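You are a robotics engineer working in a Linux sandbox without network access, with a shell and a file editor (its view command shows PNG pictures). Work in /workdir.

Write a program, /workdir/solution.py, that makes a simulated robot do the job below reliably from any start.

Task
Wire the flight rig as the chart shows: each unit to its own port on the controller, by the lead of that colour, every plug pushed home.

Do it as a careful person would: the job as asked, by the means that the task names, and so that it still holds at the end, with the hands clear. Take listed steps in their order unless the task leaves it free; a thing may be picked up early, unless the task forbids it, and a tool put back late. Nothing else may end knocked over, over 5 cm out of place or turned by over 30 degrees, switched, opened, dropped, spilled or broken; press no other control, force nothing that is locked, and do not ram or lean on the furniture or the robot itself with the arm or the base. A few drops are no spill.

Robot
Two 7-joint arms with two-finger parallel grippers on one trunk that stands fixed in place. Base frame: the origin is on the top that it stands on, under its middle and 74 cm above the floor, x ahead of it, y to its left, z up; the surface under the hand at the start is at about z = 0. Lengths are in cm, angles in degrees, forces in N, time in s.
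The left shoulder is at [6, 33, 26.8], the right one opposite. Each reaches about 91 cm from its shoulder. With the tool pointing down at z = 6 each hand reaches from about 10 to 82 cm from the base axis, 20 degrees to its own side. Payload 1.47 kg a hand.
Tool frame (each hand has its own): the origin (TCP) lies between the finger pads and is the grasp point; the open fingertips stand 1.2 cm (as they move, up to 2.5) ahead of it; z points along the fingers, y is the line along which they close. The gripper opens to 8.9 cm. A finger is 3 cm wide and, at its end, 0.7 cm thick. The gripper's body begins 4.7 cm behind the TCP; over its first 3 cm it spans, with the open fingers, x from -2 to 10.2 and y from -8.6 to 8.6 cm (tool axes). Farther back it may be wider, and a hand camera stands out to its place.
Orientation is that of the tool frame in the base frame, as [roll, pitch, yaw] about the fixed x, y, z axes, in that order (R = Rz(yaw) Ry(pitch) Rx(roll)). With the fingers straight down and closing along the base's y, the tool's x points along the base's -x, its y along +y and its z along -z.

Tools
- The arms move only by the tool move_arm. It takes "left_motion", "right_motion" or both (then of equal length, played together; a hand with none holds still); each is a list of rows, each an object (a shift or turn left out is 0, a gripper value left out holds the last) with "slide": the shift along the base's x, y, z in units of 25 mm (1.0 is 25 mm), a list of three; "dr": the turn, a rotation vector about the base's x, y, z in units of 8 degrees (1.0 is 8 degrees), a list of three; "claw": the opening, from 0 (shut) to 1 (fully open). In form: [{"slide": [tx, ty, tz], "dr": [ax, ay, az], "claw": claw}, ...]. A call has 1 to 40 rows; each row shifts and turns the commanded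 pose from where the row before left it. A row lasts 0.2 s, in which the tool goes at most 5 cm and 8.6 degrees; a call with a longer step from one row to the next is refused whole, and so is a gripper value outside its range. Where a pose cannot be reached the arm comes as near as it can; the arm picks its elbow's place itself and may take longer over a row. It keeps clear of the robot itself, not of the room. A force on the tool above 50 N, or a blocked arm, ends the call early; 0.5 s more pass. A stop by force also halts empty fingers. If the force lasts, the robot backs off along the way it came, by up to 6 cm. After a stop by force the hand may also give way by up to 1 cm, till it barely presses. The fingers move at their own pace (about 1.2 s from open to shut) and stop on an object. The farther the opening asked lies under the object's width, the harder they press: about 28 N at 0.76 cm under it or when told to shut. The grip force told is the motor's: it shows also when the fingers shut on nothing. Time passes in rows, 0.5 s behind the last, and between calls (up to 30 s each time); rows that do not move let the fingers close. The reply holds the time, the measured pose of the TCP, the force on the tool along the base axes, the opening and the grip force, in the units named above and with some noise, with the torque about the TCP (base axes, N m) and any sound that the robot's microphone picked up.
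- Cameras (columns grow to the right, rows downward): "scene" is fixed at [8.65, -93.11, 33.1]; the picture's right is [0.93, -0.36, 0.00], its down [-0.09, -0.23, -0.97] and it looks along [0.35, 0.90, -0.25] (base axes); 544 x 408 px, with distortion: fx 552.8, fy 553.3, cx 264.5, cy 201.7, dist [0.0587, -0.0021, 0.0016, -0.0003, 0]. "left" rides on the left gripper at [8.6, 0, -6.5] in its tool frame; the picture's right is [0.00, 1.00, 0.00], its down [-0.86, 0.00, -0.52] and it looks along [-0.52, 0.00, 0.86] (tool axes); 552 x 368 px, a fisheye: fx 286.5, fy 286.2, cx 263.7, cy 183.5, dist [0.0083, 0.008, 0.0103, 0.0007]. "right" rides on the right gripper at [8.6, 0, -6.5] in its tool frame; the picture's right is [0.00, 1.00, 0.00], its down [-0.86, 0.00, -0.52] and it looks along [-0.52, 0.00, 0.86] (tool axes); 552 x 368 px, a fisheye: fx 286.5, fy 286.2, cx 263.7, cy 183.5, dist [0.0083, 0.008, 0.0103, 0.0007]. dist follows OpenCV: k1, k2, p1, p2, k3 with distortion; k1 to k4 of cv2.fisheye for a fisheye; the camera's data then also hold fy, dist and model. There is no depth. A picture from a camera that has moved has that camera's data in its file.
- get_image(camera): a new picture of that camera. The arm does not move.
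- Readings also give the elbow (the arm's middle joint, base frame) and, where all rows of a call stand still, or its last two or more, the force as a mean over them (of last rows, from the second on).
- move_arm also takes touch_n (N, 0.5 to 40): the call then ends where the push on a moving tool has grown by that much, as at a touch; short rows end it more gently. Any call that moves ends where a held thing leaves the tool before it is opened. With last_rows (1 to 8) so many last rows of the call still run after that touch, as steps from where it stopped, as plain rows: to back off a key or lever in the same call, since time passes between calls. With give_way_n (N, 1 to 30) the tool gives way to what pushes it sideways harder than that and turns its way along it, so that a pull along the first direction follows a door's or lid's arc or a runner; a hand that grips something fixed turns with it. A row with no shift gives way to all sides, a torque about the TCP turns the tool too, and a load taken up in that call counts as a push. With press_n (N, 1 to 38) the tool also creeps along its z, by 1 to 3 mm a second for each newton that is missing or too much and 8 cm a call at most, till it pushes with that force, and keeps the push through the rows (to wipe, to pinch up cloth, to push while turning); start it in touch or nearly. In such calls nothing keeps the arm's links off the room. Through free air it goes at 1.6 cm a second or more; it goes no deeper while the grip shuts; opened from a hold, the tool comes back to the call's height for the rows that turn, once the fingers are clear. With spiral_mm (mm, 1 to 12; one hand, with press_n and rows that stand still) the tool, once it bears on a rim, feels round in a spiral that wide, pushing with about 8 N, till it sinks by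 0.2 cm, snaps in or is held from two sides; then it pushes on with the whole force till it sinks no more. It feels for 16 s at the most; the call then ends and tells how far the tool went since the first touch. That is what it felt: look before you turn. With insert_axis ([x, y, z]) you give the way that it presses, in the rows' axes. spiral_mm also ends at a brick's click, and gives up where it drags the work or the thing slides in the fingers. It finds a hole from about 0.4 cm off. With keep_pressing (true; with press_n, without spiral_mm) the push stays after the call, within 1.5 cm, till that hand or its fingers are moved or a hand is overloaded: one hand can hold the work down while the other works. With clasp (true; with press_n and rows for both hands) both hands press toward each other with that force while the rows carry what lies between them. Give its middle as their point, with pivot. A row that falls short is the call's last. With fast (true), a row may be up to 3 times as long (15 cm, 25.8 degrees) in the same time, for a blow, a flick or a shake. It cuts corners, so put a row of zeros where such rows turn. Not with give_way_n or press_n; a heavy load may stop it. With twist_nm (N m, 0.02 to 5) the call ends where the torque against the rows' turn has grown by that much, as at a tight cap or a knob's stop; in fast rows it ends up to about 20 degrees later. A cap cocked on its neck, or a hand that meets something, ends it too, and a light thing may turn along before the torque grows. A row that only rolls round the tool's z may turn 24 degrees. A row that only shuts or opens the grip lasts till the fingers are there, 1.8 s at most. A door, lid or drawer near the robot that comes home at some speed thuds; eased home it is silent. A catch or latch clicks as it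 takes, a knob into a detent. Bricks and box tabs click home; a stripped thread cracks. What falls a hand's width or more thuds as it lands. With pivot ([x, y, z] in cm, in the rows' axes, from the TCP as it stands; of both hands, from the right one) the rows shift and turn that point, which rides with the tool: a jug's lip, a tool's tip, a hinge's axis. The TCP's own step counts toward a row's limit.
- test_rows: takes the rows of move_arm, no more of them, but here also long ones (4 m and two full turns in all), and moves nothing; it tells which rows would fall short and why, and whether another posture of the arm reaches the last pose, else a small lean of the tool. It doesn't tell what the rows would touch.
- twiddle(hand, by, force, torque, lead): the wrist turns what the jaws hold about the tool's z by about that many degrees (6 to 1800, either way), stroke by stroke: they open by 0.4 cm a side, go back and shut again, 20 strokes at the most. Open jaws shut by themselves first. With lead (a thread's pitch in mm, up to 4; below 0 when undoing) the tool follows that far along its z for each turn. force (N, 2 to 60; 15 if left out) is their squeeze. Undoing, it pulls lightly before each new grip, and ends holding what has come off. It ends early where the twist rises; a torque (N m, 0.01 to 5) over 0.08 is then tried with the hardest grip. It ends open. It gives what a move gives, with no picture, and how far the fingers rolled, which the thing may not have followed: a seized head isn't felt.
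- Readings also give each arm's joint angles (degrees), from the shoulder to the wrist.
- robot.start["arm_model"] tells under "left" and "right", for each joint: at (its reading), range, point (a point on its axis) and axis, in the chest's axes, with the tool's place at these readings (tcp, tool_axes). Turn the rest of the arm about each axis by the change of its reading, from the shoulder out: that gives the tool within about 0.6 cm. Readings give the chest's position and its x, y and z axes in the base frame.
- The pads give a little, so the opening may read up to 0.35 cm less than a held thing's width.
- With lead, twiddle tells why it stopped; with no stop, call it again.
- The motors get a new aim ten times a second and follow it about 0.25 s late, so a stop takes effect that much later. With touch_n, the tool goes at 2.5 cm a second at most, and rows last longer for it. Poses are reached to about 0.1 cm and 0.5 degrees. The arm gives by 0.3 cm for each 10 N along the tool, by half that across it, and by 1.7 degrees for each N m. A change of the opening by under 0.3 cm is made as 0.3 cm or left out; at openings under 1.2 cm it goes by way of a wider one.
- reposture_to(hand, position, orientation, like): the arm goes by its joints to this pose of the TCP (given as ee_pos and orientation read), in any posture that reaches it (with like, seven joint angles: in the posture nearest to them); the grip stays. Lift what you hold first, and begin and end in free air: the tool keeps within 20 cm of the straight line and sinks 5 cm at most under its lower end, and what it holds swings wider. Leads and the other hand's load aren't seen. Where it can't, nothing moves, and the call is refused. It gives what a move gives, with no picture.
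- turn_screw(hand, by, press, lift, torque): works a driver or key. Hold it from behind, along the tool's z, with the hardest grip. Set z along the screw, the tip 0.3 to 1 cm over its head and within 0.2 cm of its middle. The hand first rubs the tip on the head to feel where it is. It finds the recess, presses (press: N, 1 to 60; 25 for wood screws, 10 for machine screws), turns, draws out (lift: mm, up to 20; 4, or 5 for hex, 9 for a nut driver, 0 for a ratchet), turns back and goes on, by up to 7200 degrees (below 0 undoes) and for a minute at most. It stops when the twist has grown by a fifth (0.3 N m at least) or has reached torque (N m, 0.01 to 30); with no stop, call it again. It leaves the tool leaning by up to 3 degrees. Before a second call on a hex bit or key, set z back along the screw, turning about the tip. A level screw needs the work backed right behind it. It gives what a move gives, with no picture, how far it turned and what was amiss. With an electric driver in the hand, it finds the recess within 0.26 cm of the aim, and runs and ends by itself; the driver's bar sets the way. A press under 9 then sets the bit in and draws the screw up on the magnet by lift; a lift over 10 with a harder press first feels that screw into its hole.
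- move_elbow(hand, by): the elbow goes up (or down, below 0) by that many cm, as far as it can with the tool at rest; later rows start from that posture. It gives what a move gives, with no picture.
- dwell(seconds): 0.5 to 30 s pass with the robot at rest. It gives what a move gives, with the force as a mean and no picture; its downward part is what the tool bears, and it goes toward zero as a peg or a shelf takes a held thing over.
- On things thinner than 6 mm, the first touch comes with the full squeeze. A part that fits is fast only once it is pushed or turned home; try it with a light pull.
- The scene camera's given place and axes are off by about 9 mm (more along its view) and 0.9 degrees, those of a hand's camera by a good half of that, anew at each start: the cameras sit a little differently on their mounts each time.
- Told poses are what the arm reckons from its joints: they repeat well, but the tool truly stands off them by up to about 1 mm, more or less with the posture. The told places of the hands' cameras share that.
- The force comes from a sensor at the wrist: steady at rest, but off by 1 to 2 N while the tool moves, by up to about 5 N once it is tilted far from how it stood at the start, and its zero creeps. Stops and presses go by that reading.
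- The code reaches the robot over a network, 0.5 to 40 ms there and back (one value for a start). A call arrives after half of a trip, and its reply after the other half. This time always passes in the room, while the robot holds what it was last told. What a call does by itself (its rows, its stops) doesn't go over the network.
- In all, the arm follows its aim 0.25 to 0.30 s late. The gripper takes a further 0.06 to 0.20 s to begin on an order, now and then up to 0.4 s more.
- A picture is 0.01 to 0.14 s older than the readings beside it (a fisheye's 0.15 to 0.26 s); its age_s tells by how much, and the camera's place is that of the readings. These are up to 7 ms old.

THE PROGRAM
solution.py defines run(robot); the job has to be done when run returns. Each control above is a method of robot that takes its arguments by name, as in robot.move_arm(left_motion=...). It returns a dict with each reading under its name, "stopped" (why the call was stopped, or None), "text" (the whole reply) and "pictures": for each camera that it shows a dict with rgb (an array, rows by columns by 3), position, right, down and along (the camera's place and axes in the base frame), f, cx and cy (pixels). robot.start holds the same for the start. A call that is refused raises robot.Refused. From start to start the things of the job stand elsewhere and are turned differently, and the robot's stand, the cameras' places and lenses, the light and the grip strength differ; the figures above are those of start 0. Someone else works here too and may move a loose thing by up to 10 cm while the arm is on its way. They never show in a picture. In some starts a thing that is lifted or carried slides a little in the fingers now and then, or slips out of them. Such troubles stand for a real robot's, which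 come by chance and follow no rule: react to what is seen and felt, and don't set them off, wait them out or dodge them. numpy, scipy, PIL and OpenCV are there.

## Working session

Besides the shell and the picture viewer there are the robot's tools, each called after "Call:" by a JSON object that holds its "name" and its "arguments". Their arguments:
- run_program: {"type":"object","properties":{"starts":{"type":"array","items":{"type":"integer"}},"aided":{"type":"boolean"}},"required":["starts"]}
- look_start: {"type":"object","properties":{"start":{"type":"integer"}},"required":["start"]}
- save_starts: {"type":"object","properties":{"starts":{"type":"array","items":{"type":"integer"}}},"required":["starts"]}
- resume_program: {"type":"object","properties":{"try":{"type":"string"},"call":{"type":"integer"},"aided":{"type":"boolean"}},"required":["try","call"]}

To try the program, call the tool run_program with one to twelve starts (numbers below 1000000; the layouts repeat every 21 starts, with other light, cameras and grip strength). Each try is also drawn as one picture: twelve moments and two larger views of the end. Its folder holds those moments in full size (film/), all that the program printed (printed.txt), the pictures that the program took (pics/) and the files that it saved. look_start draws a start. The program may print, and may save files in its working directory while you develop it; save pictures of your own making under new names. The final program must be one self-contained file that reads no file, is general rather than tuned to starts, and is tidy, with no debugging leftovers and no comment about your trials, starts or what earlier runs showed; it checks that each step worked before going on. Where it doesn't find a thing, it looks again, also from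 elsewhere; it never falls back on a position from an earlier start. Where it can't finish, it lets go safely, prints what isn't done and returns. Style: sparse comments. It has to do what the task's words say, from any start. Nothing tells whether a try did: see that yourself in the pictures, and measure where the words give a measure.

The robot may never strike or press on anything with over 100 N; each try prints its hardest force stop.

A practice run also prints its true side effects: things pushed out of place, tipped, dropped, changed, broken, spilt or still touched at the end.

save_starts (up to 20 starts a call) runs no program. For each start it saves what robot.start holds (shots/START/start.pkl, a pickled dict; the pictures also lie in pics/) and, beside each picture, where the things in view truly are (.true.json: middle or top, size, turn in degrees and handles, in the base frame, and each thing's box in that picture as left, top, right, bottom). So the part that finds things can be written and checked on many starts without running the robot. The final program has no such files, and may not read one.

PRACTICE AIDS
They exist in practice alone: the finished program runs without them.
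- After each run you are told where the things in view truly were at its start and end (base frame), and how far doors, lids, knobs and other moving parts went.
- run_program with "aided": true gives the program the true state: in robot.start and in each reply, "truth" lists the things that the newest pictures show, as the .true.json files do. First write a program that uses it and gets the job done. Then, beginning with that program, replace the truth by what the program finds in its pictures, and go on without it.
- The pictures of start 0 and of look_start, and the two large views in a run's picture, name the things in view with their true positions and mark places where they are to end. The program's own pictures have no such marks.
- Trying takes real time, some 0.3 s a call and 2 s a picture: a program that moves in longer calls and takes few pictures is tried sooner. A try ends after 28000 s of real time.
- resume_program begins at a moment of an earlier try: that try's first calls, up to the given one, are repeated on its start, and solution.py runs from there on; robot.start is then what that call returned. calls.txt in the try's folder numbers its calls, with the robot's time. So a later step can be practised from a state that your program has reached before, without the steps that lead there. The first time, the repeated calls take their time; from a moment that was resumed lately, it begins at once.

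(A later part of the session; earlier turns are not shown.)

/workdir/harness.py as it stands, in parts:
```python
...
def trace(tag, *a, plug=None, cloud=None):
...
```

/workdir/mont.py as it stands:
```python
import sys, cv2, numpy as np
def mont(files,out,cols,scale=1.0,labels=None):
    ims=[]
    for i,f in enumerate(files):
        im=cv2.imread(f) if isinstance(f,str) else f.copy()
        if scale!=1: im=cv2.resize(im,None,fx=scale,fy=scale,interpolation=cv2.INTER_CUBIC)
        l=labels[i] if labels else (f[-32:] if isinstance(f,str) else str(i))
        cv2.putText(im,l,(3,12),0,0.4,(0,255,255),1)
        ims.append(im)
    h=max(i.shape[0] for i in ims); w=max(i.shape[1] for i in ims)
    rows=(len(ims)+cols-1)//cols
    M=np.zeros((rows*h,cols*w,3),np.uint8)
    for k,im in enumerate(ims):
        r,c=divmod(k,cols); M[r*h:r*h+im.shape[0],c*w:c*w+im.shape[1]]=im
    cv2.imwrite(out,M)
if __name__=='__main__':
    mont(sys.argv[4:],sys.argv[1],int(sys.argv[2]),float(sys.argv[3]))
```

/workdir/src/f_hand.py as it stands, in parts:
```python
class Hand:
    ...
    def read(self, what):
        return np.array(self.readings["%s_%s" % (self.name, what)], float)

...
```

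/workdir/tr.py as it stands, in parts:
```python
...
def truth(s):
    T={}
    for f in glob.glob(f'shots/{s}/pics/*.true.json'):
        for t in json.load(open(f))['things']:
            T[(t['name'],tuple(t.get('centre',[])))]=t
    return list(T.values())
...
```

```bash
cd /workdir && cat harness.py mk.sh dev.py cv.py pv.py tr.py; ls runs
```

```text
# ---- development harness ----
import pickle, time, traceback
np.set_printoptions(precision=2, suppress=True, linewidth=200)
LOG = []
STATE = {"truth": None, "calls": 0, "pics": 0, "clock": 0}
_out = []
def fmt(a):
    if isinstance(a, (float, np.floating)): return "%.2f" % a
    if isinstance(a, np.ndarray) and a.ndim == 0: return "%.2f" % a
    if isinstance(a, Grip): return "Grip(%s %.0f %.1f)" % (a.at, a.yaw, a.opening)
    return str(a)
def trace(tag, *a, plug=None, cloud=None):
    line = "[c%d p%d] %s %s" % (STATE["calls"], STATE["pics"], tag, " ".join(fmt(x) for x in a))
    if plug is not None and STATE["truth"]:
        c = plug.at + plug.ahead * (plug.kind.tip - (3.7 + plug.kind.tip) / 2)
        T = [t for t in STATE["truth"] if t["name"] == plug.colour + " plug"]
        if T:
            t = min(T, key=lambda t: np.linalg.norm(t["centre"] - c))
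            line += " || err %s yaw %.0f tilt %s" % (c - t["centre"], wrap(plug.yaw - t["yaw"] - 90), t["tilt"])
    if cloud is not None:
        LOG.append({"cloud": ((cloud[0].colour, cloud[0].at, cloud[0].axes), cloud[1], cloud[2].astype(np.float16)), "pics": STATE["pics"]}); return
    _out.append(line)
    open("trace.txt", "a").write(line + "\n")
class Spy:
    def __init__(s, robot): s._r = robot; s.start = robot.start; s.Refused = robot.Refused
    def __getattr__(s, name):
        f = getattr(s._r, name)
        def g(**k):
            STATE["calls"] += 1
            r = f(**k)
            if name == "get_image":
                STATE["pics"] += 1; STATE["truth"] = r.get("truth")
                pic = dict(r["pictures"][k["camera"]]); pic["rgb"] = cv2.imencode(".png", pic["rgb"])[1]
                LOG.append({"n": STATE["pics"], "call": STATE["calls"], "hand": k["camera"], "pic": pic, "truth": r.get("truth"),
                            "read": {x: y for x, y in STATE.get("last", {}).items() if x.startswith(k["camera"])}})
            else:
                STATE["last"] = r
                odd = [l[:260] for l in r["text"].split("\n") if (l.split(":")[0] not in r or l.startswith("heard")) and not l.startswith("heard: snap") and "touch" not in l[:0]]
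                if r.get("stopped"): trace("STOP", r["stopped"][:200])
                elif odd: trace("NOTE", odd)
            return r
        return g
_run = run
_Job = Job
class Job(_Job):
    def __init__(s, *a): super().__init__(*a); STATE["job"] = s
def run(robot):
    t0 = time.time()
    try: _run(Spy(robot))
    except Exception: traceback.print_exc(); trace("CRASH", traceback.format_exc())
    j = STATE["job"]
    pickle.dump({"log": LOG, "rig": j.rig and (j.rig.middle, j.rig.yaw, j.rig.offsets), "mounts": {h.name: h.mount for h in j.hands}}, open("log.pkl", "wb"))
    print("home %d, setbacks %d, calls %d, pics %d, cpu %.0f, wall %.0f" % (len(j.home), sum(j.setbacks.values()), STATE["calls"], STATE["pics"], time.process_time(), time.time() - t0))
#!/bin/bash
cd /workdir && cat src/*.py harness.py > solution.py && python3 -c "import ast;ast.parse(open('solution.py').read())" && (python3 -m pyflakes solution.py 2>/dev/null; true)
import glob,pickle,time,sys
for f in sorted(glob.glob('/workdir/src/*.py')): exec(compile(open(f).read(),f,'exec'))
from mont import mont
np.set_printoptions(precision=2,suppress=True,linewidth=200)
def calib(L,verbose=False):
    mounts={'left':np.zeros(6),'right':np.zeros(6)}
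    for l in L: l['view']=View(l['pic'],mounts[l['hand']])
    rig=find_rig([l['view'] for l in L if l['tag']=='coarse'])
    if rig is None: return None,None,None,None
    if verbose: print('coarse',rig.middle,rig.yaw)
    V=[(l['hand'],l['view']) for l in L if l['tag'] in('coarse','cal')]
    for reach in (1.3,0.4):
        S=sight_sockets(rig,V,reach)
        rig,m=adjust(rig,mounts,S)
    return rig,mounts,S,m
"""cv.py run n...: survey picture with the cloud drawn on it"""
from dev import *
def load(run):
    D=pickle.load(open(glob.glob(f'runs/{run}')[0]+'/log.pkl','rb'))
    D['views']={}
    for l in D['log']:
        if 'pic' in l:
            p=dict(l['pic']); p['rgb']=cv2.imdecode(p['rgb'],1); l['view']=D['views'][l['n']]=View(p,D['mounts'][l['hand']])
    D['R']=Rig(*D['rig']); D['by']={l['n']:l for l in D['log'] if 'pic' in l}
    return D
KINDS=dict(red=BARREL,yellow=JACK,blue=FLAT,green=BLOCK,orange=BLOCK)
def draw(D,n):
    l=[l for l in D['log'] if 'cloud' in l and l['pics']==n][0]
    (c,at,ax),course,obs=l['cloud']; plug=Plug(c,KINDS[c],at,ax); obs=obs.astype(float)
    v=D['views'][n]; u0=v.project(plug.middle).astype(int); R=80
    pad=cv2.copyMakeBorder(v.rgb[:,:,::-1],R,R,R,R,0)
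    a=cv2.resize(pad[u0[1]:u0[1]+2*R,u0[0]:u0[0]+2*R],(280,280),interpolation=cv2.INTER_CUBIC)
    b=np.full((280,280,3),255,np.uint8); f=lambda p:tuple(np.round((np.array(p)-plug.middle)[[1,0]]*20+140).astype(int).tolist())
    for p in obs[np.argsort(obs[:,2])]:
        col=cv2.applyColorMap(np.uint8([[min(255,p[2]*70)]]),cv2.COLORMAP_JET)[0,0].tolist(); cv2.circle(b,f(p),2,col,-1)
    for p in course: cv2.circle(b,f(p),2,(255,0,255),-1)
    for p in plug.parts()[0]: cv2.circle(b,f(p),1,(0,0,0),-1)
    g=body_grip(plug); h=g.opening/2+0.8
    cv2.polylines(b,[np.array([f(g.at+frame(g.yaw)@[x,y,0]) for x,y in ((1.2,h),(1.2,-h),(-1.2,-h),(-1.2,h))])],True,(0,0,0))
    return np.hstack([a,b])
if __name__=='__main__':
    ims=[];lab=[]
    for a in sys.argv[1:]:
        run,ns=a.split(':'); D=load(run)
        for n in ns.split(','): ims.append(draw(D,int(n))); lab.append(f'{run} p{n}')
    mont(ims,'v/a.png',2,1.0,lab)
import sys,glob
from mont import mont
run=glob.glob(f'runs/{sys.argv[1]}')[0]
F=sorted(f for f in glob.glob(run+'/pics/*.png') if not f.split('/')[-1].startswith('000'))
idx=[int(a) for a in sys.argv[4:]]
mont([F[i-1] for i in idx],'v/a.png',int(sys.argv[2]),float(sys.argv[3]),[f'p{i} '+F[i-1].split('/')[-1] for i in idx])
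import json,glob,sys
def truth(s):
    T={}
    for f in glob.glob(f'shots/{s}/pics/*.true.json'):
        for t in json.load(open(f))['things']:
            T[(t['name'],tuple(t.get('centre',[])))]=t
    return list(T.values())
if __name__=='__main__':
  for s in range(0,23):
    T=truth(s)
    print(s, ' | '.join(f"{t['name'][:1]} {t['centre'][0]:.0f},{t['centre'][1]:.0f},{t['centre'][2]} y{t['yaw']+90:.0f}"+(f" t{t['tilt']}" if t['tilt']!=90 else '')+(f" {t['size']}" if t['size'][0]<t['size'][1] else '') for t in sorted(T,key=lambda t:t['name']) if 'plug' in t['name']), [ (t['name'],t['centre'],t['yaw']) for t in T if 'plug' not in t['name'] and 'lead' not in t['name']])
002_start1
004_start0
005_start0
006_start0
006_start1
006_start11
006_start12
006_start13
006_start15
006_start17
006_start18
006_start2
006_start5
006_start6
006_start9
007_start0
008_start0
009_start0
010_start17
011_start0
011_start1
011_start6
012_start1
012_start10
012_start11
012_start12
012_start13
012_start2
012_start3
012_start4
012_start5
012_start7
012_start8
012_start9
```

```bash
cd /workdir && python3 cv.py 012_start3:41,45,94,105 012_start5:49,60,76,110 && cat runs/012_start8/trace.txt | grep -v "push\|kin\|held" | cut -c1-200
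```

```text
[c54 p18] rig [43.95  1.13  4.56] -0.04 [ 25.29  15.28   7.58   3.78  -0.02  -3.81  -7.59 -14.68 -23.15 -31.63] 0.22 105
[c70 p24] survey blue [39.61  6.31  0.6 ] 1.94 -1.10 -0.05 0.91 || err [0.01 0.01 0.  ] yaw -0 tilt 90
[c70 p24] plan AIR Grip([39.12  6.29  2.66] 2 2.7) 2.07 []
[c74 p25] hover [-0.01 -0.    0.  ] -0.16 0.95 || err [ 0.01  0.01 -0.05] yaw -0 tilt 90
[c78 p25] grip 1.72 27.60 [-0.   -0.02  0.03]
[c101 p28] seat AIR 0.08 0.94 || err [ 0.03 -0.05  0.06] yaw 0 tilt 90
[c111 p32] survey blue [40.03 -4.65  0.5 ] 2.64 -0.66 0.53 0.90 || err [ 0.13  0.05 -0.1 ] yaw 1 tilt 90
[c111 p32] plan airspeed Grip([39.51 -4.68  2.66] 3 2.7) 0.87 []
[c115 p33] hover [-0.01  0.01  0.  ] -0.24 0.94 || err [ 0.1   0.05 -0.05] yaw 0 tilt 90
[c118 p33] grip 1.72 28.80 [ 0.01 -0.02  0.  ]
[c138 p36] seat airspeed -0.01 0.93 || err [ 0.03 -0.05  0.06] yaw -0 tilt 90
[c145 p39] survey red [41.26 15.54  0.71] 10.49 0.70 0.00 0.91 || err [ 0.06 -0.06  0.01] yaw 0 tilt 90
[c145 p39] plan POWER Grip([40.01 15.3   2.66] 10 2.3) -0.16 []
[c148 p40] hover [0.02 0.02 0.  ] 0.09 0.94 || err [ 0.11 -0.04 -0.05] yaw 1 tilt 90
[c151 p40] grip 1.28 28.00 [ 0.05 -0.06 -0.05]
[c179 p43] seat POWER 0.07 0.94 || err [ 0.02 -0.08  0.06] yaw -0 tilt 90
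[c189 p47] survey green [ 31.48 -12.17   0.7 ] 2.06 0.02 1.36 0.84 || err [-0.02  0.03 -0.  ] yaw 0 tilt 90
[c189 p47] plan AIL None -1.43 ['blue']
[c189 p47] tug Grip([ 24.22 -12.48   2.61] 1 1.3) 0.43 [-4.1  -4.39 -0.  ]
[c194 p47] tug width 0.29
[c208 p51] survey yellow [30.27 17.34  0.74] -16.43 0.66 0.00 0.91 || err [ 0.01 -0.03  0.05] yaw -0 tilt 90
[c208 p51] plan receiver Grip([29.82 17.48  2.66] -16 2.3) 2.50 []
[c212 p52] hover [ 0.05 -0.02  0.  ] -0.15 0.94 || err [ 0.09 -0.05 -0.05] yaw -1 tilt 90
[c216 p52] grip 1.28 27.40 [-0.01 -0.01 -0.01]
[c252 p54] STOP stopped in row 4 (left hand): the force on the tool passed its limit at 50 N (the readings are from after the stop); the commanded pose is now the measured one
[c253 p55] seat receiver -1.01 0.37 || err [0.02 0.61 2.66] yaw 33 tilt 120
[c263 p59] survey yellow [27.63  5.87  0.75] -38.64 0.54 0.00 0.91 || err [ 0.03 -0.09  0.05] yaw -1 tilt 90
[c263 p59] plan RADIO Grip([27.26  6.18  2.66] -39 2.3) 0.58 []
[c267 p60] hover [ 0.04 -0.05  0.  ] -0.25 0.94 || err [ 0.08 -0.14 -0.05] yaw -1 tilt 90
[c270 p60] grip 1.28 27.80 [ 0.01 -0.01  0.  ]
[c295 p63] seat RADIO 0.00 0.94 || err [ 0.01 -0.07  0.06] yaw -1 tilt 90
[c302 p66] survey red [39.02 26.01  0.75] 28.94 0.17 0.00 0.91 || err [ 0.02 -0.09  0.05] yaw -0 tilt 90
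[c302 p66] plan battery Grip([38.62 25.77  2.66] 29 2.3) 0.62 []
[c306 p67] hover [0.03 0.05 0.  ] -0.13 0.95 || err [ 0.08 -0.04 -0.05] yaw -0 tilt 90
[c311 p67] grip 1.28 28.30 [-0.    0.    0.01]
[c333 p70] seat battery 0.03 0.93 || err [ 0.   -0.09  0.06] yaw -1 tilt 90
[c341 p73] survey orange [ 40.31 -24.48   0.64] -15.56 0.84 -2.69 0.91 || err [ 0.1  -0.04 -0.05] yaw 0 tilt 90
[c341 p73] plan ELEV Grip([ 39.44 -24.24   2.66] -16 2.6) 0.27 []
[c345 p74] hover [-0.01 -0.01  0.  ] 0.51 0.92 || err [ 0.09 -0.04 -0.05] yaw 1 tilt 90
[c349 p74] grip 1.61 27.70 [0.04 0.03 0.05]
[c376 p77] seat ELEV 0.03 0.93 || err [-0.03 -0.01  0.06] yaw 0 tilt 90
[c385 p81] survey green [ 31.94 -23.14   0.63] 2.92 0.49 1.31 0.84 || err [ 0.14 -0.03 -0.06] yaw 1 tilt 90
[c385 p81] plan aileron Grip([ 31.43 -23.17   2.66] 3 2.6) 0.69 []
[c389 p82] hover [-0.03  0.01  0.  ] -0.19 0.90 || err [ 0.11 -0.03 -0.05] yaw 1 tilt 90
[c394 p82] grip 1.61 27.10 [ 0.04 -0.05 -0.03]
[c419 p85] seat aileron 0.13 0.91 || err [ 0.06 -0.05  0.06] yaw 0 tilt 90
[c428 p89] survey green [ 30.05 -13.6    0.6 ] 12.63 0.40 2.26 0.84 || err [ 0.14  0.05 -0.1 ] yaw 1 tilt 90
[c428 p89] plan AIL None -1.46 ['orange', 'blue']
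[c428 p89] tug Grip([ 22.56 -15.74   2.61] 24 1.3) 0.44 [-1.19 -3.82 -0.  ]
[c433 p89] tug width 0.24
[c446 p93] survey orange [ 37.5  -34.35   0.59] -56.02 -0.38 0.05 0.90 || err [ 0.11 -0.02 -0.11] yaw 1 tilt 90
[c446 p93] plan elevator Grip([ 37.2  -33.94   2.66] -56 2.6) 0.63 []
[c450 p94] hover [-0.02 -0.05  0.  ] -0.15 0.93 || err [ 0.07 -0.07 -0.05] yaw 1 tilt 90
[c453 p94] grip 1.61 27.50 [ 0.02 -0.02 -0.03]
[c481 p97] seat elevator 0.03 0.93 || err [-0.04  0.02  0.06] yaw 0 tilt 90
[c488 p100] survey green [ 29.91 -15.12   0.59] 34.56 1.31 -2.64 0.88 || err [ 0.07 -0.01 -0.1 ] yaw -0 tilt 90
[c488 p100] plan AIL None -1.40 ['orange', 'blue']
[c488 p100] tug Grip([ 23.68 -19.82   2.61] 41 1.3) 0.54 [ -2.18 -11.8   -0.  ]
[c493 p100] tug width 0.29
[c510 p104] survey green [ 27.64 -21.08   0.57] 42.14 -0.05 -3.38 0.87 || err [ 0.09 -0.05 -0.13] yaw 0 tilt 90
[c510 p104] plan AIL None -1.37 ['orange']
[c510 p104] tug Grip([ 24.12 -24.36   2.61] 48 1.3) 0.77 [-3.23 -5.06 -0.  ]
[c515 p104] tug width 0.33
[c534 p109] survey green [ 22.88 -22.45   0.63] 84.06 0.88 -5.42 0.83 || err [ 0.1  -0.05 -0.07] yaw 0 tilt 90
[c534 p109] plan AIL Grip([ 22.83 -22.95   2.66] 84 2.6) 1.49 []
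[c538 p110] hover [-0.12  0.09  0.  ] 0.41 0.91 || err [-0.02  0.04 -0.05] yaw 0 tilt 90
[c544 p110] grip 1.61 27.90 [-0.02 -0.   -0.02]
[c569 p113] seat AIL -0.04 0.91 || err [ 0.01 -0.01  0.06] yaw 0 tilt 91
```

View /workdir/v/a.png

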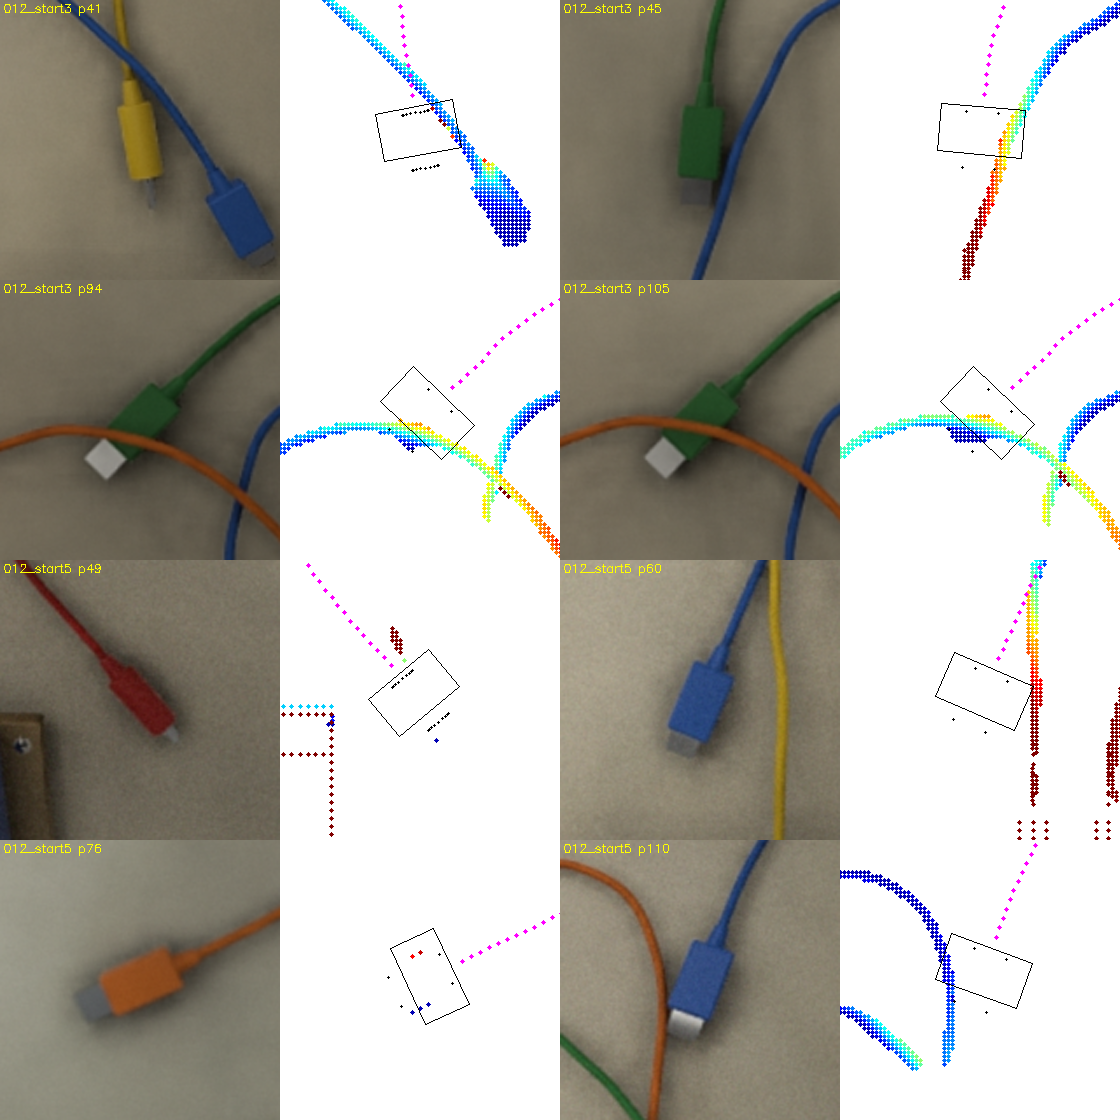

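```bash
cd /workdir && grep -A40 "plan receiver" runs/012_start8/trace.txt | cut -c1-260 | head -45; sed -n 214,256p runs/012_start8/calls.txt | cut -c1-200; python3 pv.py 012_start8 3 0.7 52 53 54 55 56 57
```

```text
[c208 p51] plan receiver Grip([29.82 17.48  2.66] -16 2.3) 2.50 []
[c212 p52] hover [ 0.05 -0.02  0.  ] -0.15 0.94 || err [ 0.09 -0.05 -0.05] yaw -1 tilt 90
[c216 p52] grip 1.28 27.40 [-0.01 -0.01 -0.01]
[c217 p53] held [ 0.16 -0.06 -0.14] -1.64 0.91 || err [-0.09 -0.06  0.08] yaw -0 tilt 90
[c217 p53] kin  || err [ 0.09 -0.05 -0.05] yaw 0 tilt 90
[c221 p54] held [ 0.22 -0.09  0.08] 10.16 0.92 || err [-0.19 -0.09  0.21] yaw 1 tilt 108
[c221 p54] kin  || err [0.03 0.01 0.25] yaw 2 tilt 108
[c223 p54] push 1.78 [0. 0. 0.] [0. 0. 0.] False
[c224 p54] push 1.58 [-0.1 -0.   0. ] [ 0.2  -0.04  0.  ] False
[c225 p54] push 1.34 [-0.4 -0.4 -0.1] [ 0.44 -0.05  0.08] False
[c226 p54] push 1.18 [ 0.  -0.1 -0.3] [ 0.6  -0.04  0.05] False
[c227 p54] push 1.16 [-4.8  0.4  0.7] [ 0.63 -0.04  0.04] False
[c228 p54] push 1.12 [-6.9  0.2 -0.2] [ 0.68 -0.03 -0.04] False
[c229 p54] push 1.09 [-9.2   0.09 -1.3 ] [ 0.7  -0.02 -0.09] False
[c230 p54] push 1.06 [-9.5  -0.51 -1.9 ] [ 0.73  0.   -0.16] False
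[c231 p54] push 0.99 [-10.2   -0.81  -2.  ] [ 0.78 -0.05 -0.29] False
[c232 p54] push 0.97 [-12.8    0.39  -1.4 ] [ 0.81 -0.06 -0.32] False
[c233 p54] push 0.95 [-13.1    0.89  -0.9 ] [ 0.84 -0.02 -0.32] False
[c234 p54] push 0.91 [-15.8    0.79  -1.5 ] [ 0.88 -0.05 -0.4 ] False
[c235 p54] push 0.80 [-16.5    0.19  -1.8 ] [ 0.99 -0.05 -0.53] False
[c236 p54] push 0.76 [-17.     0.49  -2.5 ] [ 1.02 -0.04 -0.61] False
[c237 p54] push 0.65 [-17.1   -0.01  -3.3 ] [ 1.13 -0.03 -0.66] False
[c238 p54] push 0.52 [-17.    -0.31  -4.3 ] [ 1.26 -0.04 -0.85] False
[c239 p54] push 0.42 [-16.4   -0.31  -4.1 ] [ 1.36 -0.04 -0.92] False
[c240 p54] push 0.22 [-14.8   -0.41  -3.9 ] [ 1.55 -0.04 -0.95] False
[c241 p54] push -0.06 [-12.7   -0.11  -2.7 ] [ 1.82 -0.02 -0.98] False
[c242 p54] push -0.31 [-11.2   -0.21  -1.9 ] [ 2.09 -0.03 -1.01] False
[c243 p54] push -0.36 [-12.6    0.79  -0.6 ] [ 2.14 -0.03 -1.02] False
[c244 p54] push -0.36 [-16.3    0.19   1.1 ] [ 2.14 -0.04 -1.01] False
[c245 p54] push -0.38 [-17.9    1.09   1.1 ] [ 2.15 -0.03 -1.02] False
[c246 p54] push -0.37 [-20.5    0.49   0.1 ] [ 2.15 -0.04 -1.01] False
[c247 p54] push -0.37 [-23.9    0.18   1.5 ] [ 2.15 -0.04 -1.  ] False
[c248 p54] push -0.37 [-27.8    0.48   2.8 ] [ 2.15 -0.04 -1.  ] False
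[c249 p54] push -0.35 [-30.7    0.78   1.4 ] [ 2.14 -0.04 -0.98] False
[c250 p54] push -0.35 [-32.2    0.98   1.1 ] [ 2.14 -0.04 -0.98] False
[c252 p54] STOP stopped in row 4 (left hand): the force on the tool passed its limit at 50 N (the readings are from after the stop); the commanded pose is now the measured one
[c253 p55] seat receiver -1.01 0.37 || err [0.02 0.61 2.66] yaw 33 tilt 120
[c263 p59] survey yellow [27.63  5.87  0.75] -38.64 0.54 0.00 0.91 || err [ 0.03 -0.09  0.05] yaw -1 tilt 90
[c263 p59] plan RADIO Grip([27.26  6.18  2.66] -39 2.3) 0.58 []
[c267 p60] hover [ 0.04 -0.05  0.  ] -0.25 0.94 || err [ 0.08 -0.14 -0.05] yaw -1 tilt 90
[c270 p60] grip 1.28 27.80 [ 0.01 -0.01  0.  ]
214 328.7 s move_arm
215 329.9 s move_arm
216 332.1 s move_arm
217 332.2 s get_image
218 334.7 s move_arm
219 337.5 s move_arm
220 339.7 s move_arm
221 339.8 s get_image
222 341.6 s move_arm
223 342.8 s move_arm
224 344.0 s move_arm
225 345.2 s move_arm
226 346.4 s move_arm
227 347.6 s move_arm
228 348.8 s move_arm
229 350.0 s move_arm
230 351.2 s move_arm
231 352.4 s move_arm
232 353.6 s move_arm
233 354.8 s move_arm
234 356.0 s move_arm
235 357.2 s move_arm
236 358.4 s move_arm
237 359.6 s move_arm
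238 360.8 s move_arm
239 362.0 s move_arm
240 363.2 s move_arm
241 364.4 s move_arm
242 365.6 s move_arm
243 366.8 s move_arm
244 368.0 s move_arm
245 369.2 s move_arm
246 370.4 s move_arm
247 371.6 s move_arm
248 372.8 s move_arm
249 374.0 s move_arm
250 375.2 s move_arm
251 377.6 s move_arm
252 378.8 s move_arm
253 378.9 s get_image
254 381.0 s move_arm
255 383.0 s move_arm
256 383.1 s get_image
```

View /workdir/v/a.png

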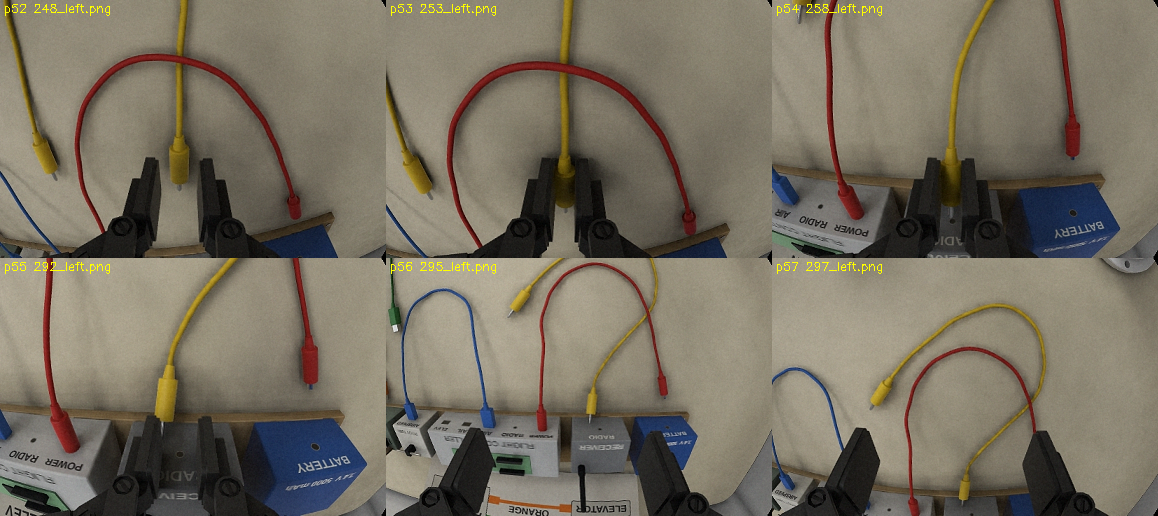

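```bash
cd /workdir && cat > t9.py <<'E'
import re,glob,numpy as np
for f in sorted(glob.glob('runs/01[12]_*/trace.txt')):
    L=open(f).read().splitlines(); out=[];cur=None
    for i,l in enumerate(L):
        if ' plan ' in l: cur=l.split()[3]; k=0
        if ' kin ' in l:
            m=re.search(r'err \[(.*?)\] yaw (\S+) tilt (\S+)',l)
            if not m: continue
            e=np.array(m.group(1).split(),float); k+=1
            if k==1: e0=e; continue
            t=float(m.group(3))
            if np.abs(e).max()>0.22 or abs(t-90)>2 or abs(float(m.group(2)))>2:
                out.append(f"   {cur} {l.split(']')[0]}] {e} yaw {m.group(2)} tilt {t} | "+L[i-1].split('held')[1][:100])
    print(f, sum(' grip ' in l for l in L)); print('\n'.join(out)) if out else None
E
python3 t9.py
```

```text
runs/011_start0/trace.txt 10
runs/011_start1/trace.txt 9
runs/011_start6/trace.txt 10
runs/012_start1/trace.txt 9
runs/012_start10/trace.txt 10
runs/012_start11/trace.txt 9
runs/012_start12/trace.txt 10
   AIL [c374 p81] [ 0.1  -0.04 -0.08] yaw -0 tilt 87.0 |  [-0.45  0.11  0.39] -3.86 0.90 || err [ 0.56  0.08 -0.48] yaw 1 tilt 87
runs/012_start13/trace.txt 10
   RADIO [c180 p44] [ 0.17  0.06 -0.03] yaw -0 tilt 87.0 |  [ 0.09  0.03 -0.14] -6.16 0.92 || err [0.08 0.09 0.09] yaw -0 tilt 87
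runs/012_start2/trace.txt 10
runs/012_start3/trace.txt 9
   AIR [c210 p52] [ 0.17 -0.08  0.05] yaw -1 tilt 93.0 |  [ 0.16  0.14 -0.17] -3.50 0.92 || err [-0.01  0.06  0.2 ] yaw 0 tilt 93
   receiver [c245 p59] [ 0.29 -0.05 -0.02] yaw 0 tilt 90.0 |  [-0.21  0.19  0.18] 1.39 0.93 || err [ 0.5   0.15 -0.2 ] yaw 1 tilt 90
runs/012_start4/trace.txt 10
   receiver [c468 p102] [0.33 0.01 0.01] yaw 0 tilt 90.0 |  [ 0.46 -0.04 -0.38] -6.05 0.91 || err [-0.14 -0.02  0.36] yaw -0 tilt 90
runs/012_start5/trace.txt 8
runs/012_start7/trace.txt 10
   elevator [c459 p99] [0.14 0.05 0.07] yaw 0 tilt 93.0 |  [ 0.34 -0.08 -0.21] -7.31 0.93 || err [-0.21 -0.03  0.25] yaw 0 tilt 93
runs/012_start8/trace.txt 10
   receiver [c221 p54] [0.03 0.01 0.25] yaw 2 tilt 108.0 |  [ 0.22 -0.09  0.08] 10.16 0.92 || err [-0.19 -0.09  0.21] yaw 1 tilt 108
runs/012_start9/trace.txt 10
```

```bash
cd /workdir && python3 - <<'E'
from tr import truth
import numpy as np, cv2
from mont import mont
col=dict(r=(0,0,220),y=(0,200,220),b=(220,60,0),g=(0,150,0),o=(0,130,255))
ims=[]
for s in range(21):
    T=truth(s); im=np.full((150,400,3),255,np.uint8)
    f=lambda x,y:(int(200-y*4),int(20+(46-x)*4))
    for t in T:
        if 'plug' in t['name']:
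            c=np.array(t['centre'][:2]); a=np.radians(t['yaw']+90); d=np.array([np.cos(a),np.sin(a)])
            cv2.line(im,f(*(c-2.3*d)),f(*(c+2.3*d)),col[t['name'][0]],4)
    for o,k in zip([25.35,15.3,7.6,3.8,0,-3.8,-7.6,-14.7,-23.2,-31.7],'ryrybgobgo'):
        cv2.circle(im,f(45,o+1.15),4,col[k],-1)
    for x in (30,20): cv2.line(im,f(x,50),f(x,-50),(200,200,200),1)
    cv2.rectangle(im,(0,0),(399,149),(0,0,0),1)
    ims.append(im)
mont(ims,'v/a.png',3,1.0,[str(s) for s in range(21)])
E
```

```text
(no output)
```

View /workdir/v/a.png

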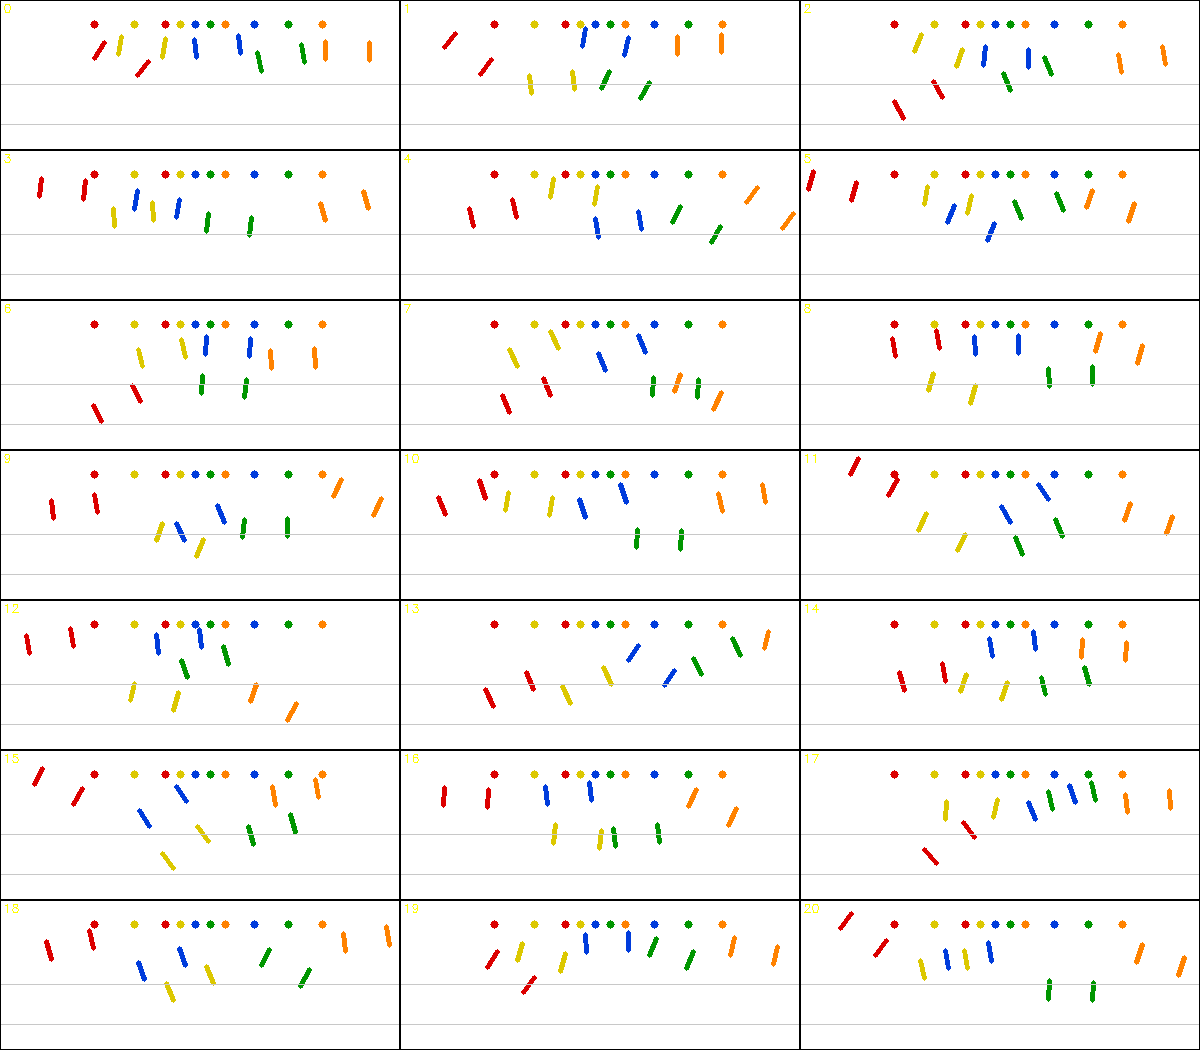

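```bash
cd /workdir && cat runs/01[12]_*/printed.txt | grep -v "^home" | sed 's/\(red\|blue\|green\|yellow\|orange\)/C/' | cut -c1-80 | sort | uniq -c | sort -rn | head; grep -c "plan .* None" runs/012*/trace.txt | tr '\n' ' '; python3 - <<'E'
import re,glob
for f in sorted(glob.glob('/workdir/runs/012_*/trace.txt')):
    print(f.split('/')[-2], ','.join(re.findall(r'p(\d+)\] plan \S+ None',open(f).read())))
E
python3 cv.py 012_start7:69,81,85,104 012_start11:25,37,56,68
```

```text
     12 no room to take hold of the C lead
      3 _pickle.PicklingError: Can't pickle <class '<run_path>.Kind'>: import of module 
      3 Traceback (most recent call last):
      3   File "solution.py", line 995, in run
      3   File "<frozen runpy>", line 88, in _run_code
      3   File "<frozen runpy>", line 203, in _run_module_as_main
      3     ~~~~~~~~~~~^^^^^^^^^^^^^^^^^^^^^^^^^^^^^^^^^^^^^^^^^^^^^^^^^^^^^^^^^^^^^^^^^
      3     pickle.dump({"log": LOG, "rig": j.rig and (j.rig.middle, j.rig.yaw, j.rig.of
runs/012_start1/trace.txt:8 runs/012_start10/trace.txt:7 runs/012_start11/trace.txt:8 runs/012_start12/trace.txt:3 runs/012_start13/trace.txt:1 runs/012_start2/trace.txt:2 runs/012_start3/trace.txt:8 runs/012_start4/trace.txt:6 runs/012_start5/trace.txt:9 runs/012_start7/trace.txt:6 runs/012_start8/trace.txt:4 runs/012_start9/trace.txt:7 012_start1 24,59,86,90,94,105,109,120
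012_start10 49,67,71,90,94,105,110
012_start11 25,37,56,68,80,92,103,121
012_start12 32,59,100
012_start13 86
012_start2 48,60
012_start3 41,45,94,105,109,113,117,121
012_start4 25,29,64,84,95,106
012_start5 49,60,72,76,94,98,102,106,110
012_start7 69,81,85,104,108,112
012_start8 47,89,100,104
012_start9 41,67,87,91,95,113,117
```

View /workdir/v/a.png

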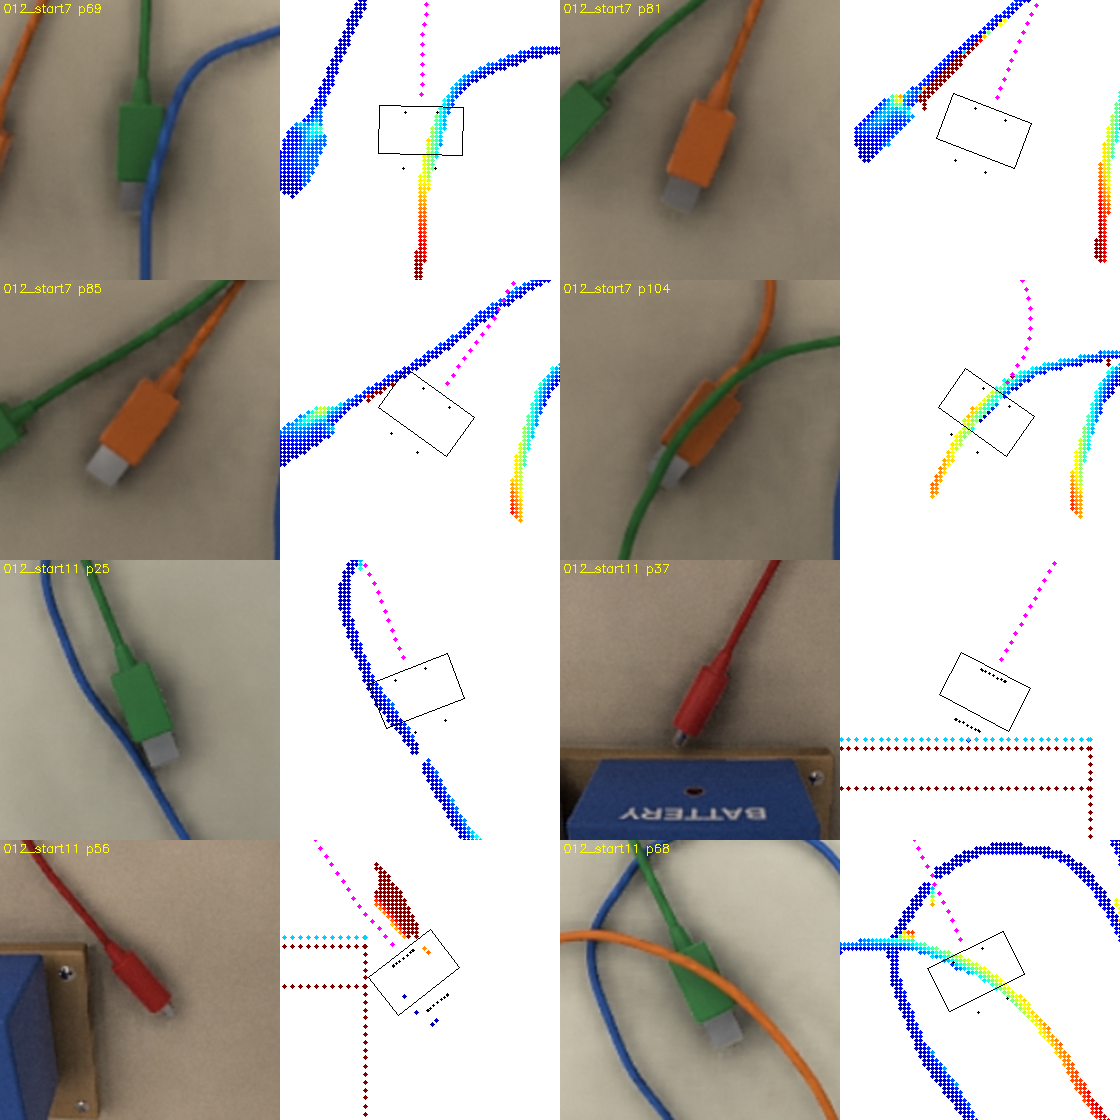

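```bash
cd /workdir && python3 - <<'E'
import re,glob,numpy as np
for f in sorted(glob.glob('/workdir/runs/01[12]_*/trace.txt')):
    for l in open(f):
        m=re.search(r'survey (\w+) \[(.*?)\] (\S+) (\S+) (\S+) (\S+) \|\|',l)
        if m:
            z=float(m.group(2).split()[2]); yaw,p,r,o=map(float,m.groups()[2:])
            if abs(p)>4 or abs(r)>7 or abs(yaw)>70 or z>0.95 or o<0.75: print(f.split('/')[-2],l.strip()[:150])
E
grep -h "plan .*Grip" runs/01[12]*/trace.txt | grep -v " 2.66\]" | cut -c1-90; python3 pv.py 012_start1 3 0.7 19 24 59 86 105 120
```

```text
011_start0 [c541 p114] survey green [ 22.6  -25.17   0.64] 92.44 1.31 -6.21 0.82 || err [-0.01 -0.07 -0.06] yaw -1 tilt 90
011_start1 [c87 p28] survey blue [36.96  5.68  0.63] -16.54 4.89 -3.17 0.87 || err [ 0.06 -0.12  0.03] yaw -1 tilt 90
011_start1 [c184 p44] survey blue [41.6  -6.88  0.65] -6.58 -0.42 7.64 0.90 || err [-0.   -0.08 -0.05] yaw 0 tilt 90
011_start1 [c398 p86] survey blue [42.79 -6.71 -2.58] 3.93 -58.95 2.10 0.00 || err [ 2.89 -8.91 -3.78] yaw 29 tilt 61
011_start1 [c487 p104] survey blue [39.95  2.09  1.19] -23.21 -28.82 -1.09 0.87 || err [ 0.05 -0.11 -0.01] yaw 2 tilt 61
011_start1 [c501 p108] survey blue [39.93  2.1   1.17] -22.49 -29.13 -0.15 0.87 || err [ 0.03 -0.1  -0.03] yaw 3 tilt 61
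011_start1 [c515 p112] survey blue [39.96  2.11  1.1 ] -22.27 -29.45 0.45 0.86 || err [ 0.06 -0.09 -0.1 ] yaw 3 tilt 61
011_start1 [c528 p116] survey blue [39.94  2.11  1.15] -22.61 -28.63 -0.11 0.86 || err [ 0.04 -0.09 -0.05] yaw 2 tilt 61
011_start1 [c542 p120] survey blue [39.94  2.09  1.15] -22.65 -28.96 -0.38 0.87 || err [ 0.04 -0.11 -0.05] yaw 2 tilt 61
011_start1 [c556 p124] survey blue [39.93  2.1   1.12] -22.52 -29.09 -0.30 0.87 || err [ 0.03 -0.1  -0.08] yaw 2 tilt 61
011_start1 [c570 p128] survey blue [39.93  2.09  1.14] -22.58 -28.76 0.27 0.87 || err [ 0.03 -0.11 -0.06] yaw 2 tilt 61
011_start1 [c584 p132] survey blue [40.06  2.08  1.07] -20.84 -27.60 -1.92 0.79 || err [ 0.16 -0.12 -0.13] yaw 4 tilt 61
011_start6 [c539 p112] survey green [23.28 -4.14  0.63] -70.87 -1.96 2.36 0.83 || err [ 0.05 -0.02 -0.07] yaw 1 tilt 90
011_start6 [c573 p120] survey green [19.94 -0.78  0.67] -87.04 0.90 -0.91 0.83 || err [-0.05  0.02 -0.03] yaw -0 tilt 90
012_start1 [c443 p98] survey green [31.86 -1.54  0.54] 42.94 0.94 -7.08 0.88 || err [ 0.01 -0.11 -0.16] yaw -0 tilt 90
012_start12 [c358 p78] survey green [32.42  2.78  0.69] 50.43 -1.94 -9.72 0.88 || err [ 0.05  0.04 -0.01] yaw -2 tilt 88
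012_start13 [c295 p64] survey red [26.78 27.16  0.71] 72.36 0.81 0.00 0.89 || err [-0.02 -0.04  0.01] yaw 0 tilt 90
012_start2 [c196 p48] survey green [31.17 -2.64  0.53] 55.61 0.45 -9.10 0.88 || err [ 0.08 -0.07 -0.17] yaw -0 tilt 90
012_start2 [c363 p80] survey green [30.86 -6.64  0.61] 55.00 -2.34 -11.22 0.88 || err [ 0.07  0.02 -0.09] yaw -1 tilt 87
012_start2 [c480 p101] survey red [29.42 11.73 -0.34] -15.31 -49.17 -0.00 0.30 || err [-3.48  3.43 -1.04] yaw 24 tilt 86
012_start3 [c195 p49] survey blue [27.83 17.    0.74] 65.43 -7.71 -2.78 0.91 || err [0.13 0.1  0.04] yaw -1 tilt 86
012_start3 [c395 p87] survey red [40.86 37.9   0.59] 53.92 4.09 0.00 0.89 || err [ 0.16  0.2  -0.11] yaw 1 tilt 90
012_start7 [c405 p89] survey green [ 29.43 -23.76   0.49] -56.28 0.02 10.18 0.89 || err [ 0.15 -0.02 -0.21] yaw 2 tilt 90
012_start8 [c534 p109] survey green [ 22.88 -22.45   0.63] 84.06 0.88 -5.42 0.83 || err [ 0.1  -0.05 -0.07] yaw 0 tilt 90
012_start9 [c398 p87] survey yellow [25.42 -2.4   0.74] -81.64 -0.57 0.00 0.90 || err [ 0.06 -0.05  0.03] yaw 0 tilt 88
012_start9 [c436 p95] survey yellow [24.86 -1.1   0.78] -70.39 -1.94 -0.00 0.91 || err [ 0.04 -0.04  0.07] yaw 1 tilt 87
012_start9 [c497 p106] survey yellow [23.08  3.61  0.72] -70.76 1.51 -0.00 0.91 || err [ 0.06 -0.03  0.02] yaw 0 tilt 90
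012_start9 [c562 p117] survey blue [ 28.06 -11.77   0.49] -39.79 -5.54 4.71 0.89 || err [ 0.06 -0.07 -0.11] yaw 1 tilt 88
[c363 p80] plan AIL Grip([30.75 -6.76  3.04] 56 2.2) -0.12 []
[c195 p49] plan AIR Grip([27.63 16.55  2.91] 65 2.7) 2.03 []
```

View /workdir/v/a.png

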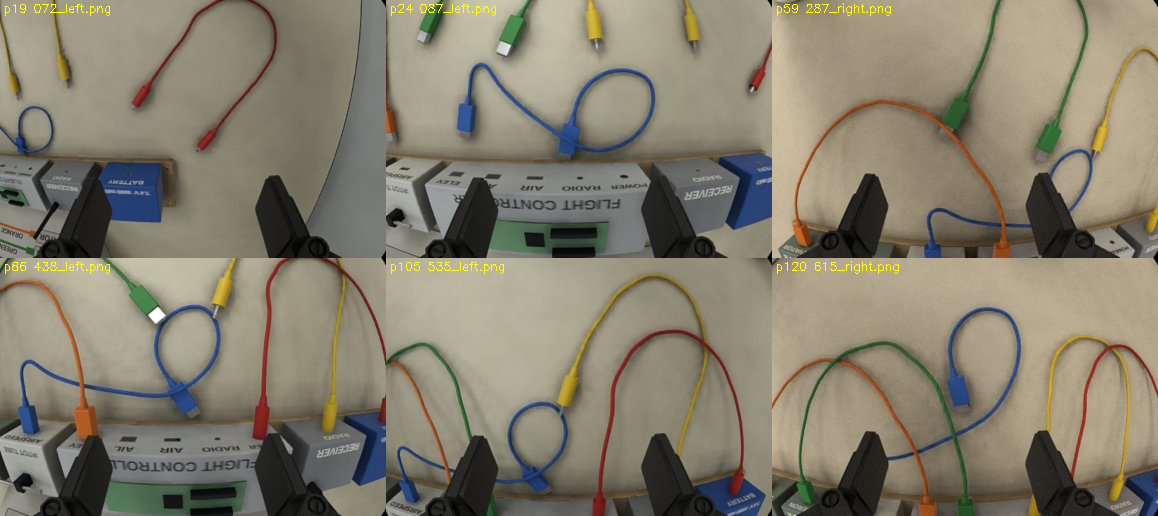

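```bash
cd /workdir && sed -n '/c87 p28. survey/,/seat/p' runs/011_start1/trace.txt | cut -c1-110 | tail -22; grep -h " seat " runs/01[12]*/trace.txt | awk '{print $5,$6}' | sort -n | awk '{a[NR]=$0} END{for(i=1;i<=5;i++)print a[i]; print "..."; for(i=NR-3;i<=NR;i++)print a[i]}'; python3 - <<'E'
import re,glob
n=0;k=0
for f in sorted(glob.glob('/workdir/runs/01[12]_*/trace.txt')):
    L=open(f).read().splitlines()
    for i,l in enumerate(L):
        if ' seat ' in l:
            n+=1; p=[x for x in L[:i] if ' push ' in x][-1]
            if 'True' not in p: print(f,p)
print(n)
E
python3 pv.py 012_start1 3 0.7 1 2 3 8 11 16
```

```text
[c106 p31] push 0.87 [ 0.1 -0.2 -0.2] [ 0.39  0.06 -0.05] False
[c107 p31] push 0.62 [-0.3 -0.1  0. ] [ 0.62  0.   -0.05] False
[c108 p31] push 0.48 [-2.  -0.1  0.6] [ 0.78  0.01 -0.05] False
[c109 p31] push 0.36 [-4.9  0.1  0.9] [ 0.9   0.   -0.04] False
[c110 p31] push 0.28 [-7.3   0.69  1.2 ] [ 0.98  0.02 -0.03] False
[c111 p31] push 0.22 [-8.3   0.29  1.6 ] [ 1.04  0.01 -0.02] False
[c112 p31] push 0.21 [-9.   -0.11  0.2 ] [ 1.06  0.01 -0.01] False
[c113 p31] push 0.16 [-10.4    0.89   0.3 ] [ 1.1   0.   -0.05] False
[c114 p31] push 0.12 [-12.4    0.79   1.1 ] [ 1.14  0.   -0.05] False
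[c115 p31] push 0.09 [-14.5    0.59   1.2 ] [ 1.17 -0.01 -0.04] False
[c116 p31] push 0.06 [-15.7    0.59   0.4 ] [ 1.21 -0.01 -0.03] False
[c117 p31] push 0.05 [-16.     0.79   0.2 ] [ 1.22 -0.01 -0.02] False
[c118 p31] push -0.08 [-18.4    0.69   0.5 ] [ 1.33  0.   -0.05] False
[c119 p31] push -0.12 [-19.9    1.09   1.5 ] [ 1.37  0.01 -0.05] False
[c120 p31] push -0.16 [-21.6    1.48   1.9 ] [ 1.42  0.   -0.06] False
[c121 p31] push -0.18 [-20.6    0.09  -0.1 ] [ 1.44  0.02 -0.05] False
[c122 p31] push -0.17 [-23.2    1.68   0.9 ] [ 1.44  0.01 -0.04] False
[c123 p31] push -0.19 [-26.2    0.78   1.5 ] [ 1.46  0.02 -0.03] False
[c124 p31] push -0.22 [-27.7    2.18   0.8 ] [ 1.49  0.01 -0.06] False
[c125 p31] push -0.25 [-29.     0.08  -0.4 ] [ 1.51  0.02 -0.09] False
[c126 p31] push -0.39 [-28.8   -0.02  -0.7 ] [ 1.64  0.01 -0.13] True
[c130 p32] seat AIR -0.30 0.90 || err [-0.16 -0.06  0.2 ] yaw -0 tilt 95
-1.01 0.37
-0.30 0.90
-0.14 0.93
-0.10 0.94
-0.09 0.91
...
0.13 0.91
0.13 0.91
0.13 0.91
0.16 0.91
/workdir/runs/012_start8/trace.txt [c250 p54] push -0.35 [-32.2    0.98   1.1 ] [ 2.14 -0.04 -0.98] False
144
```

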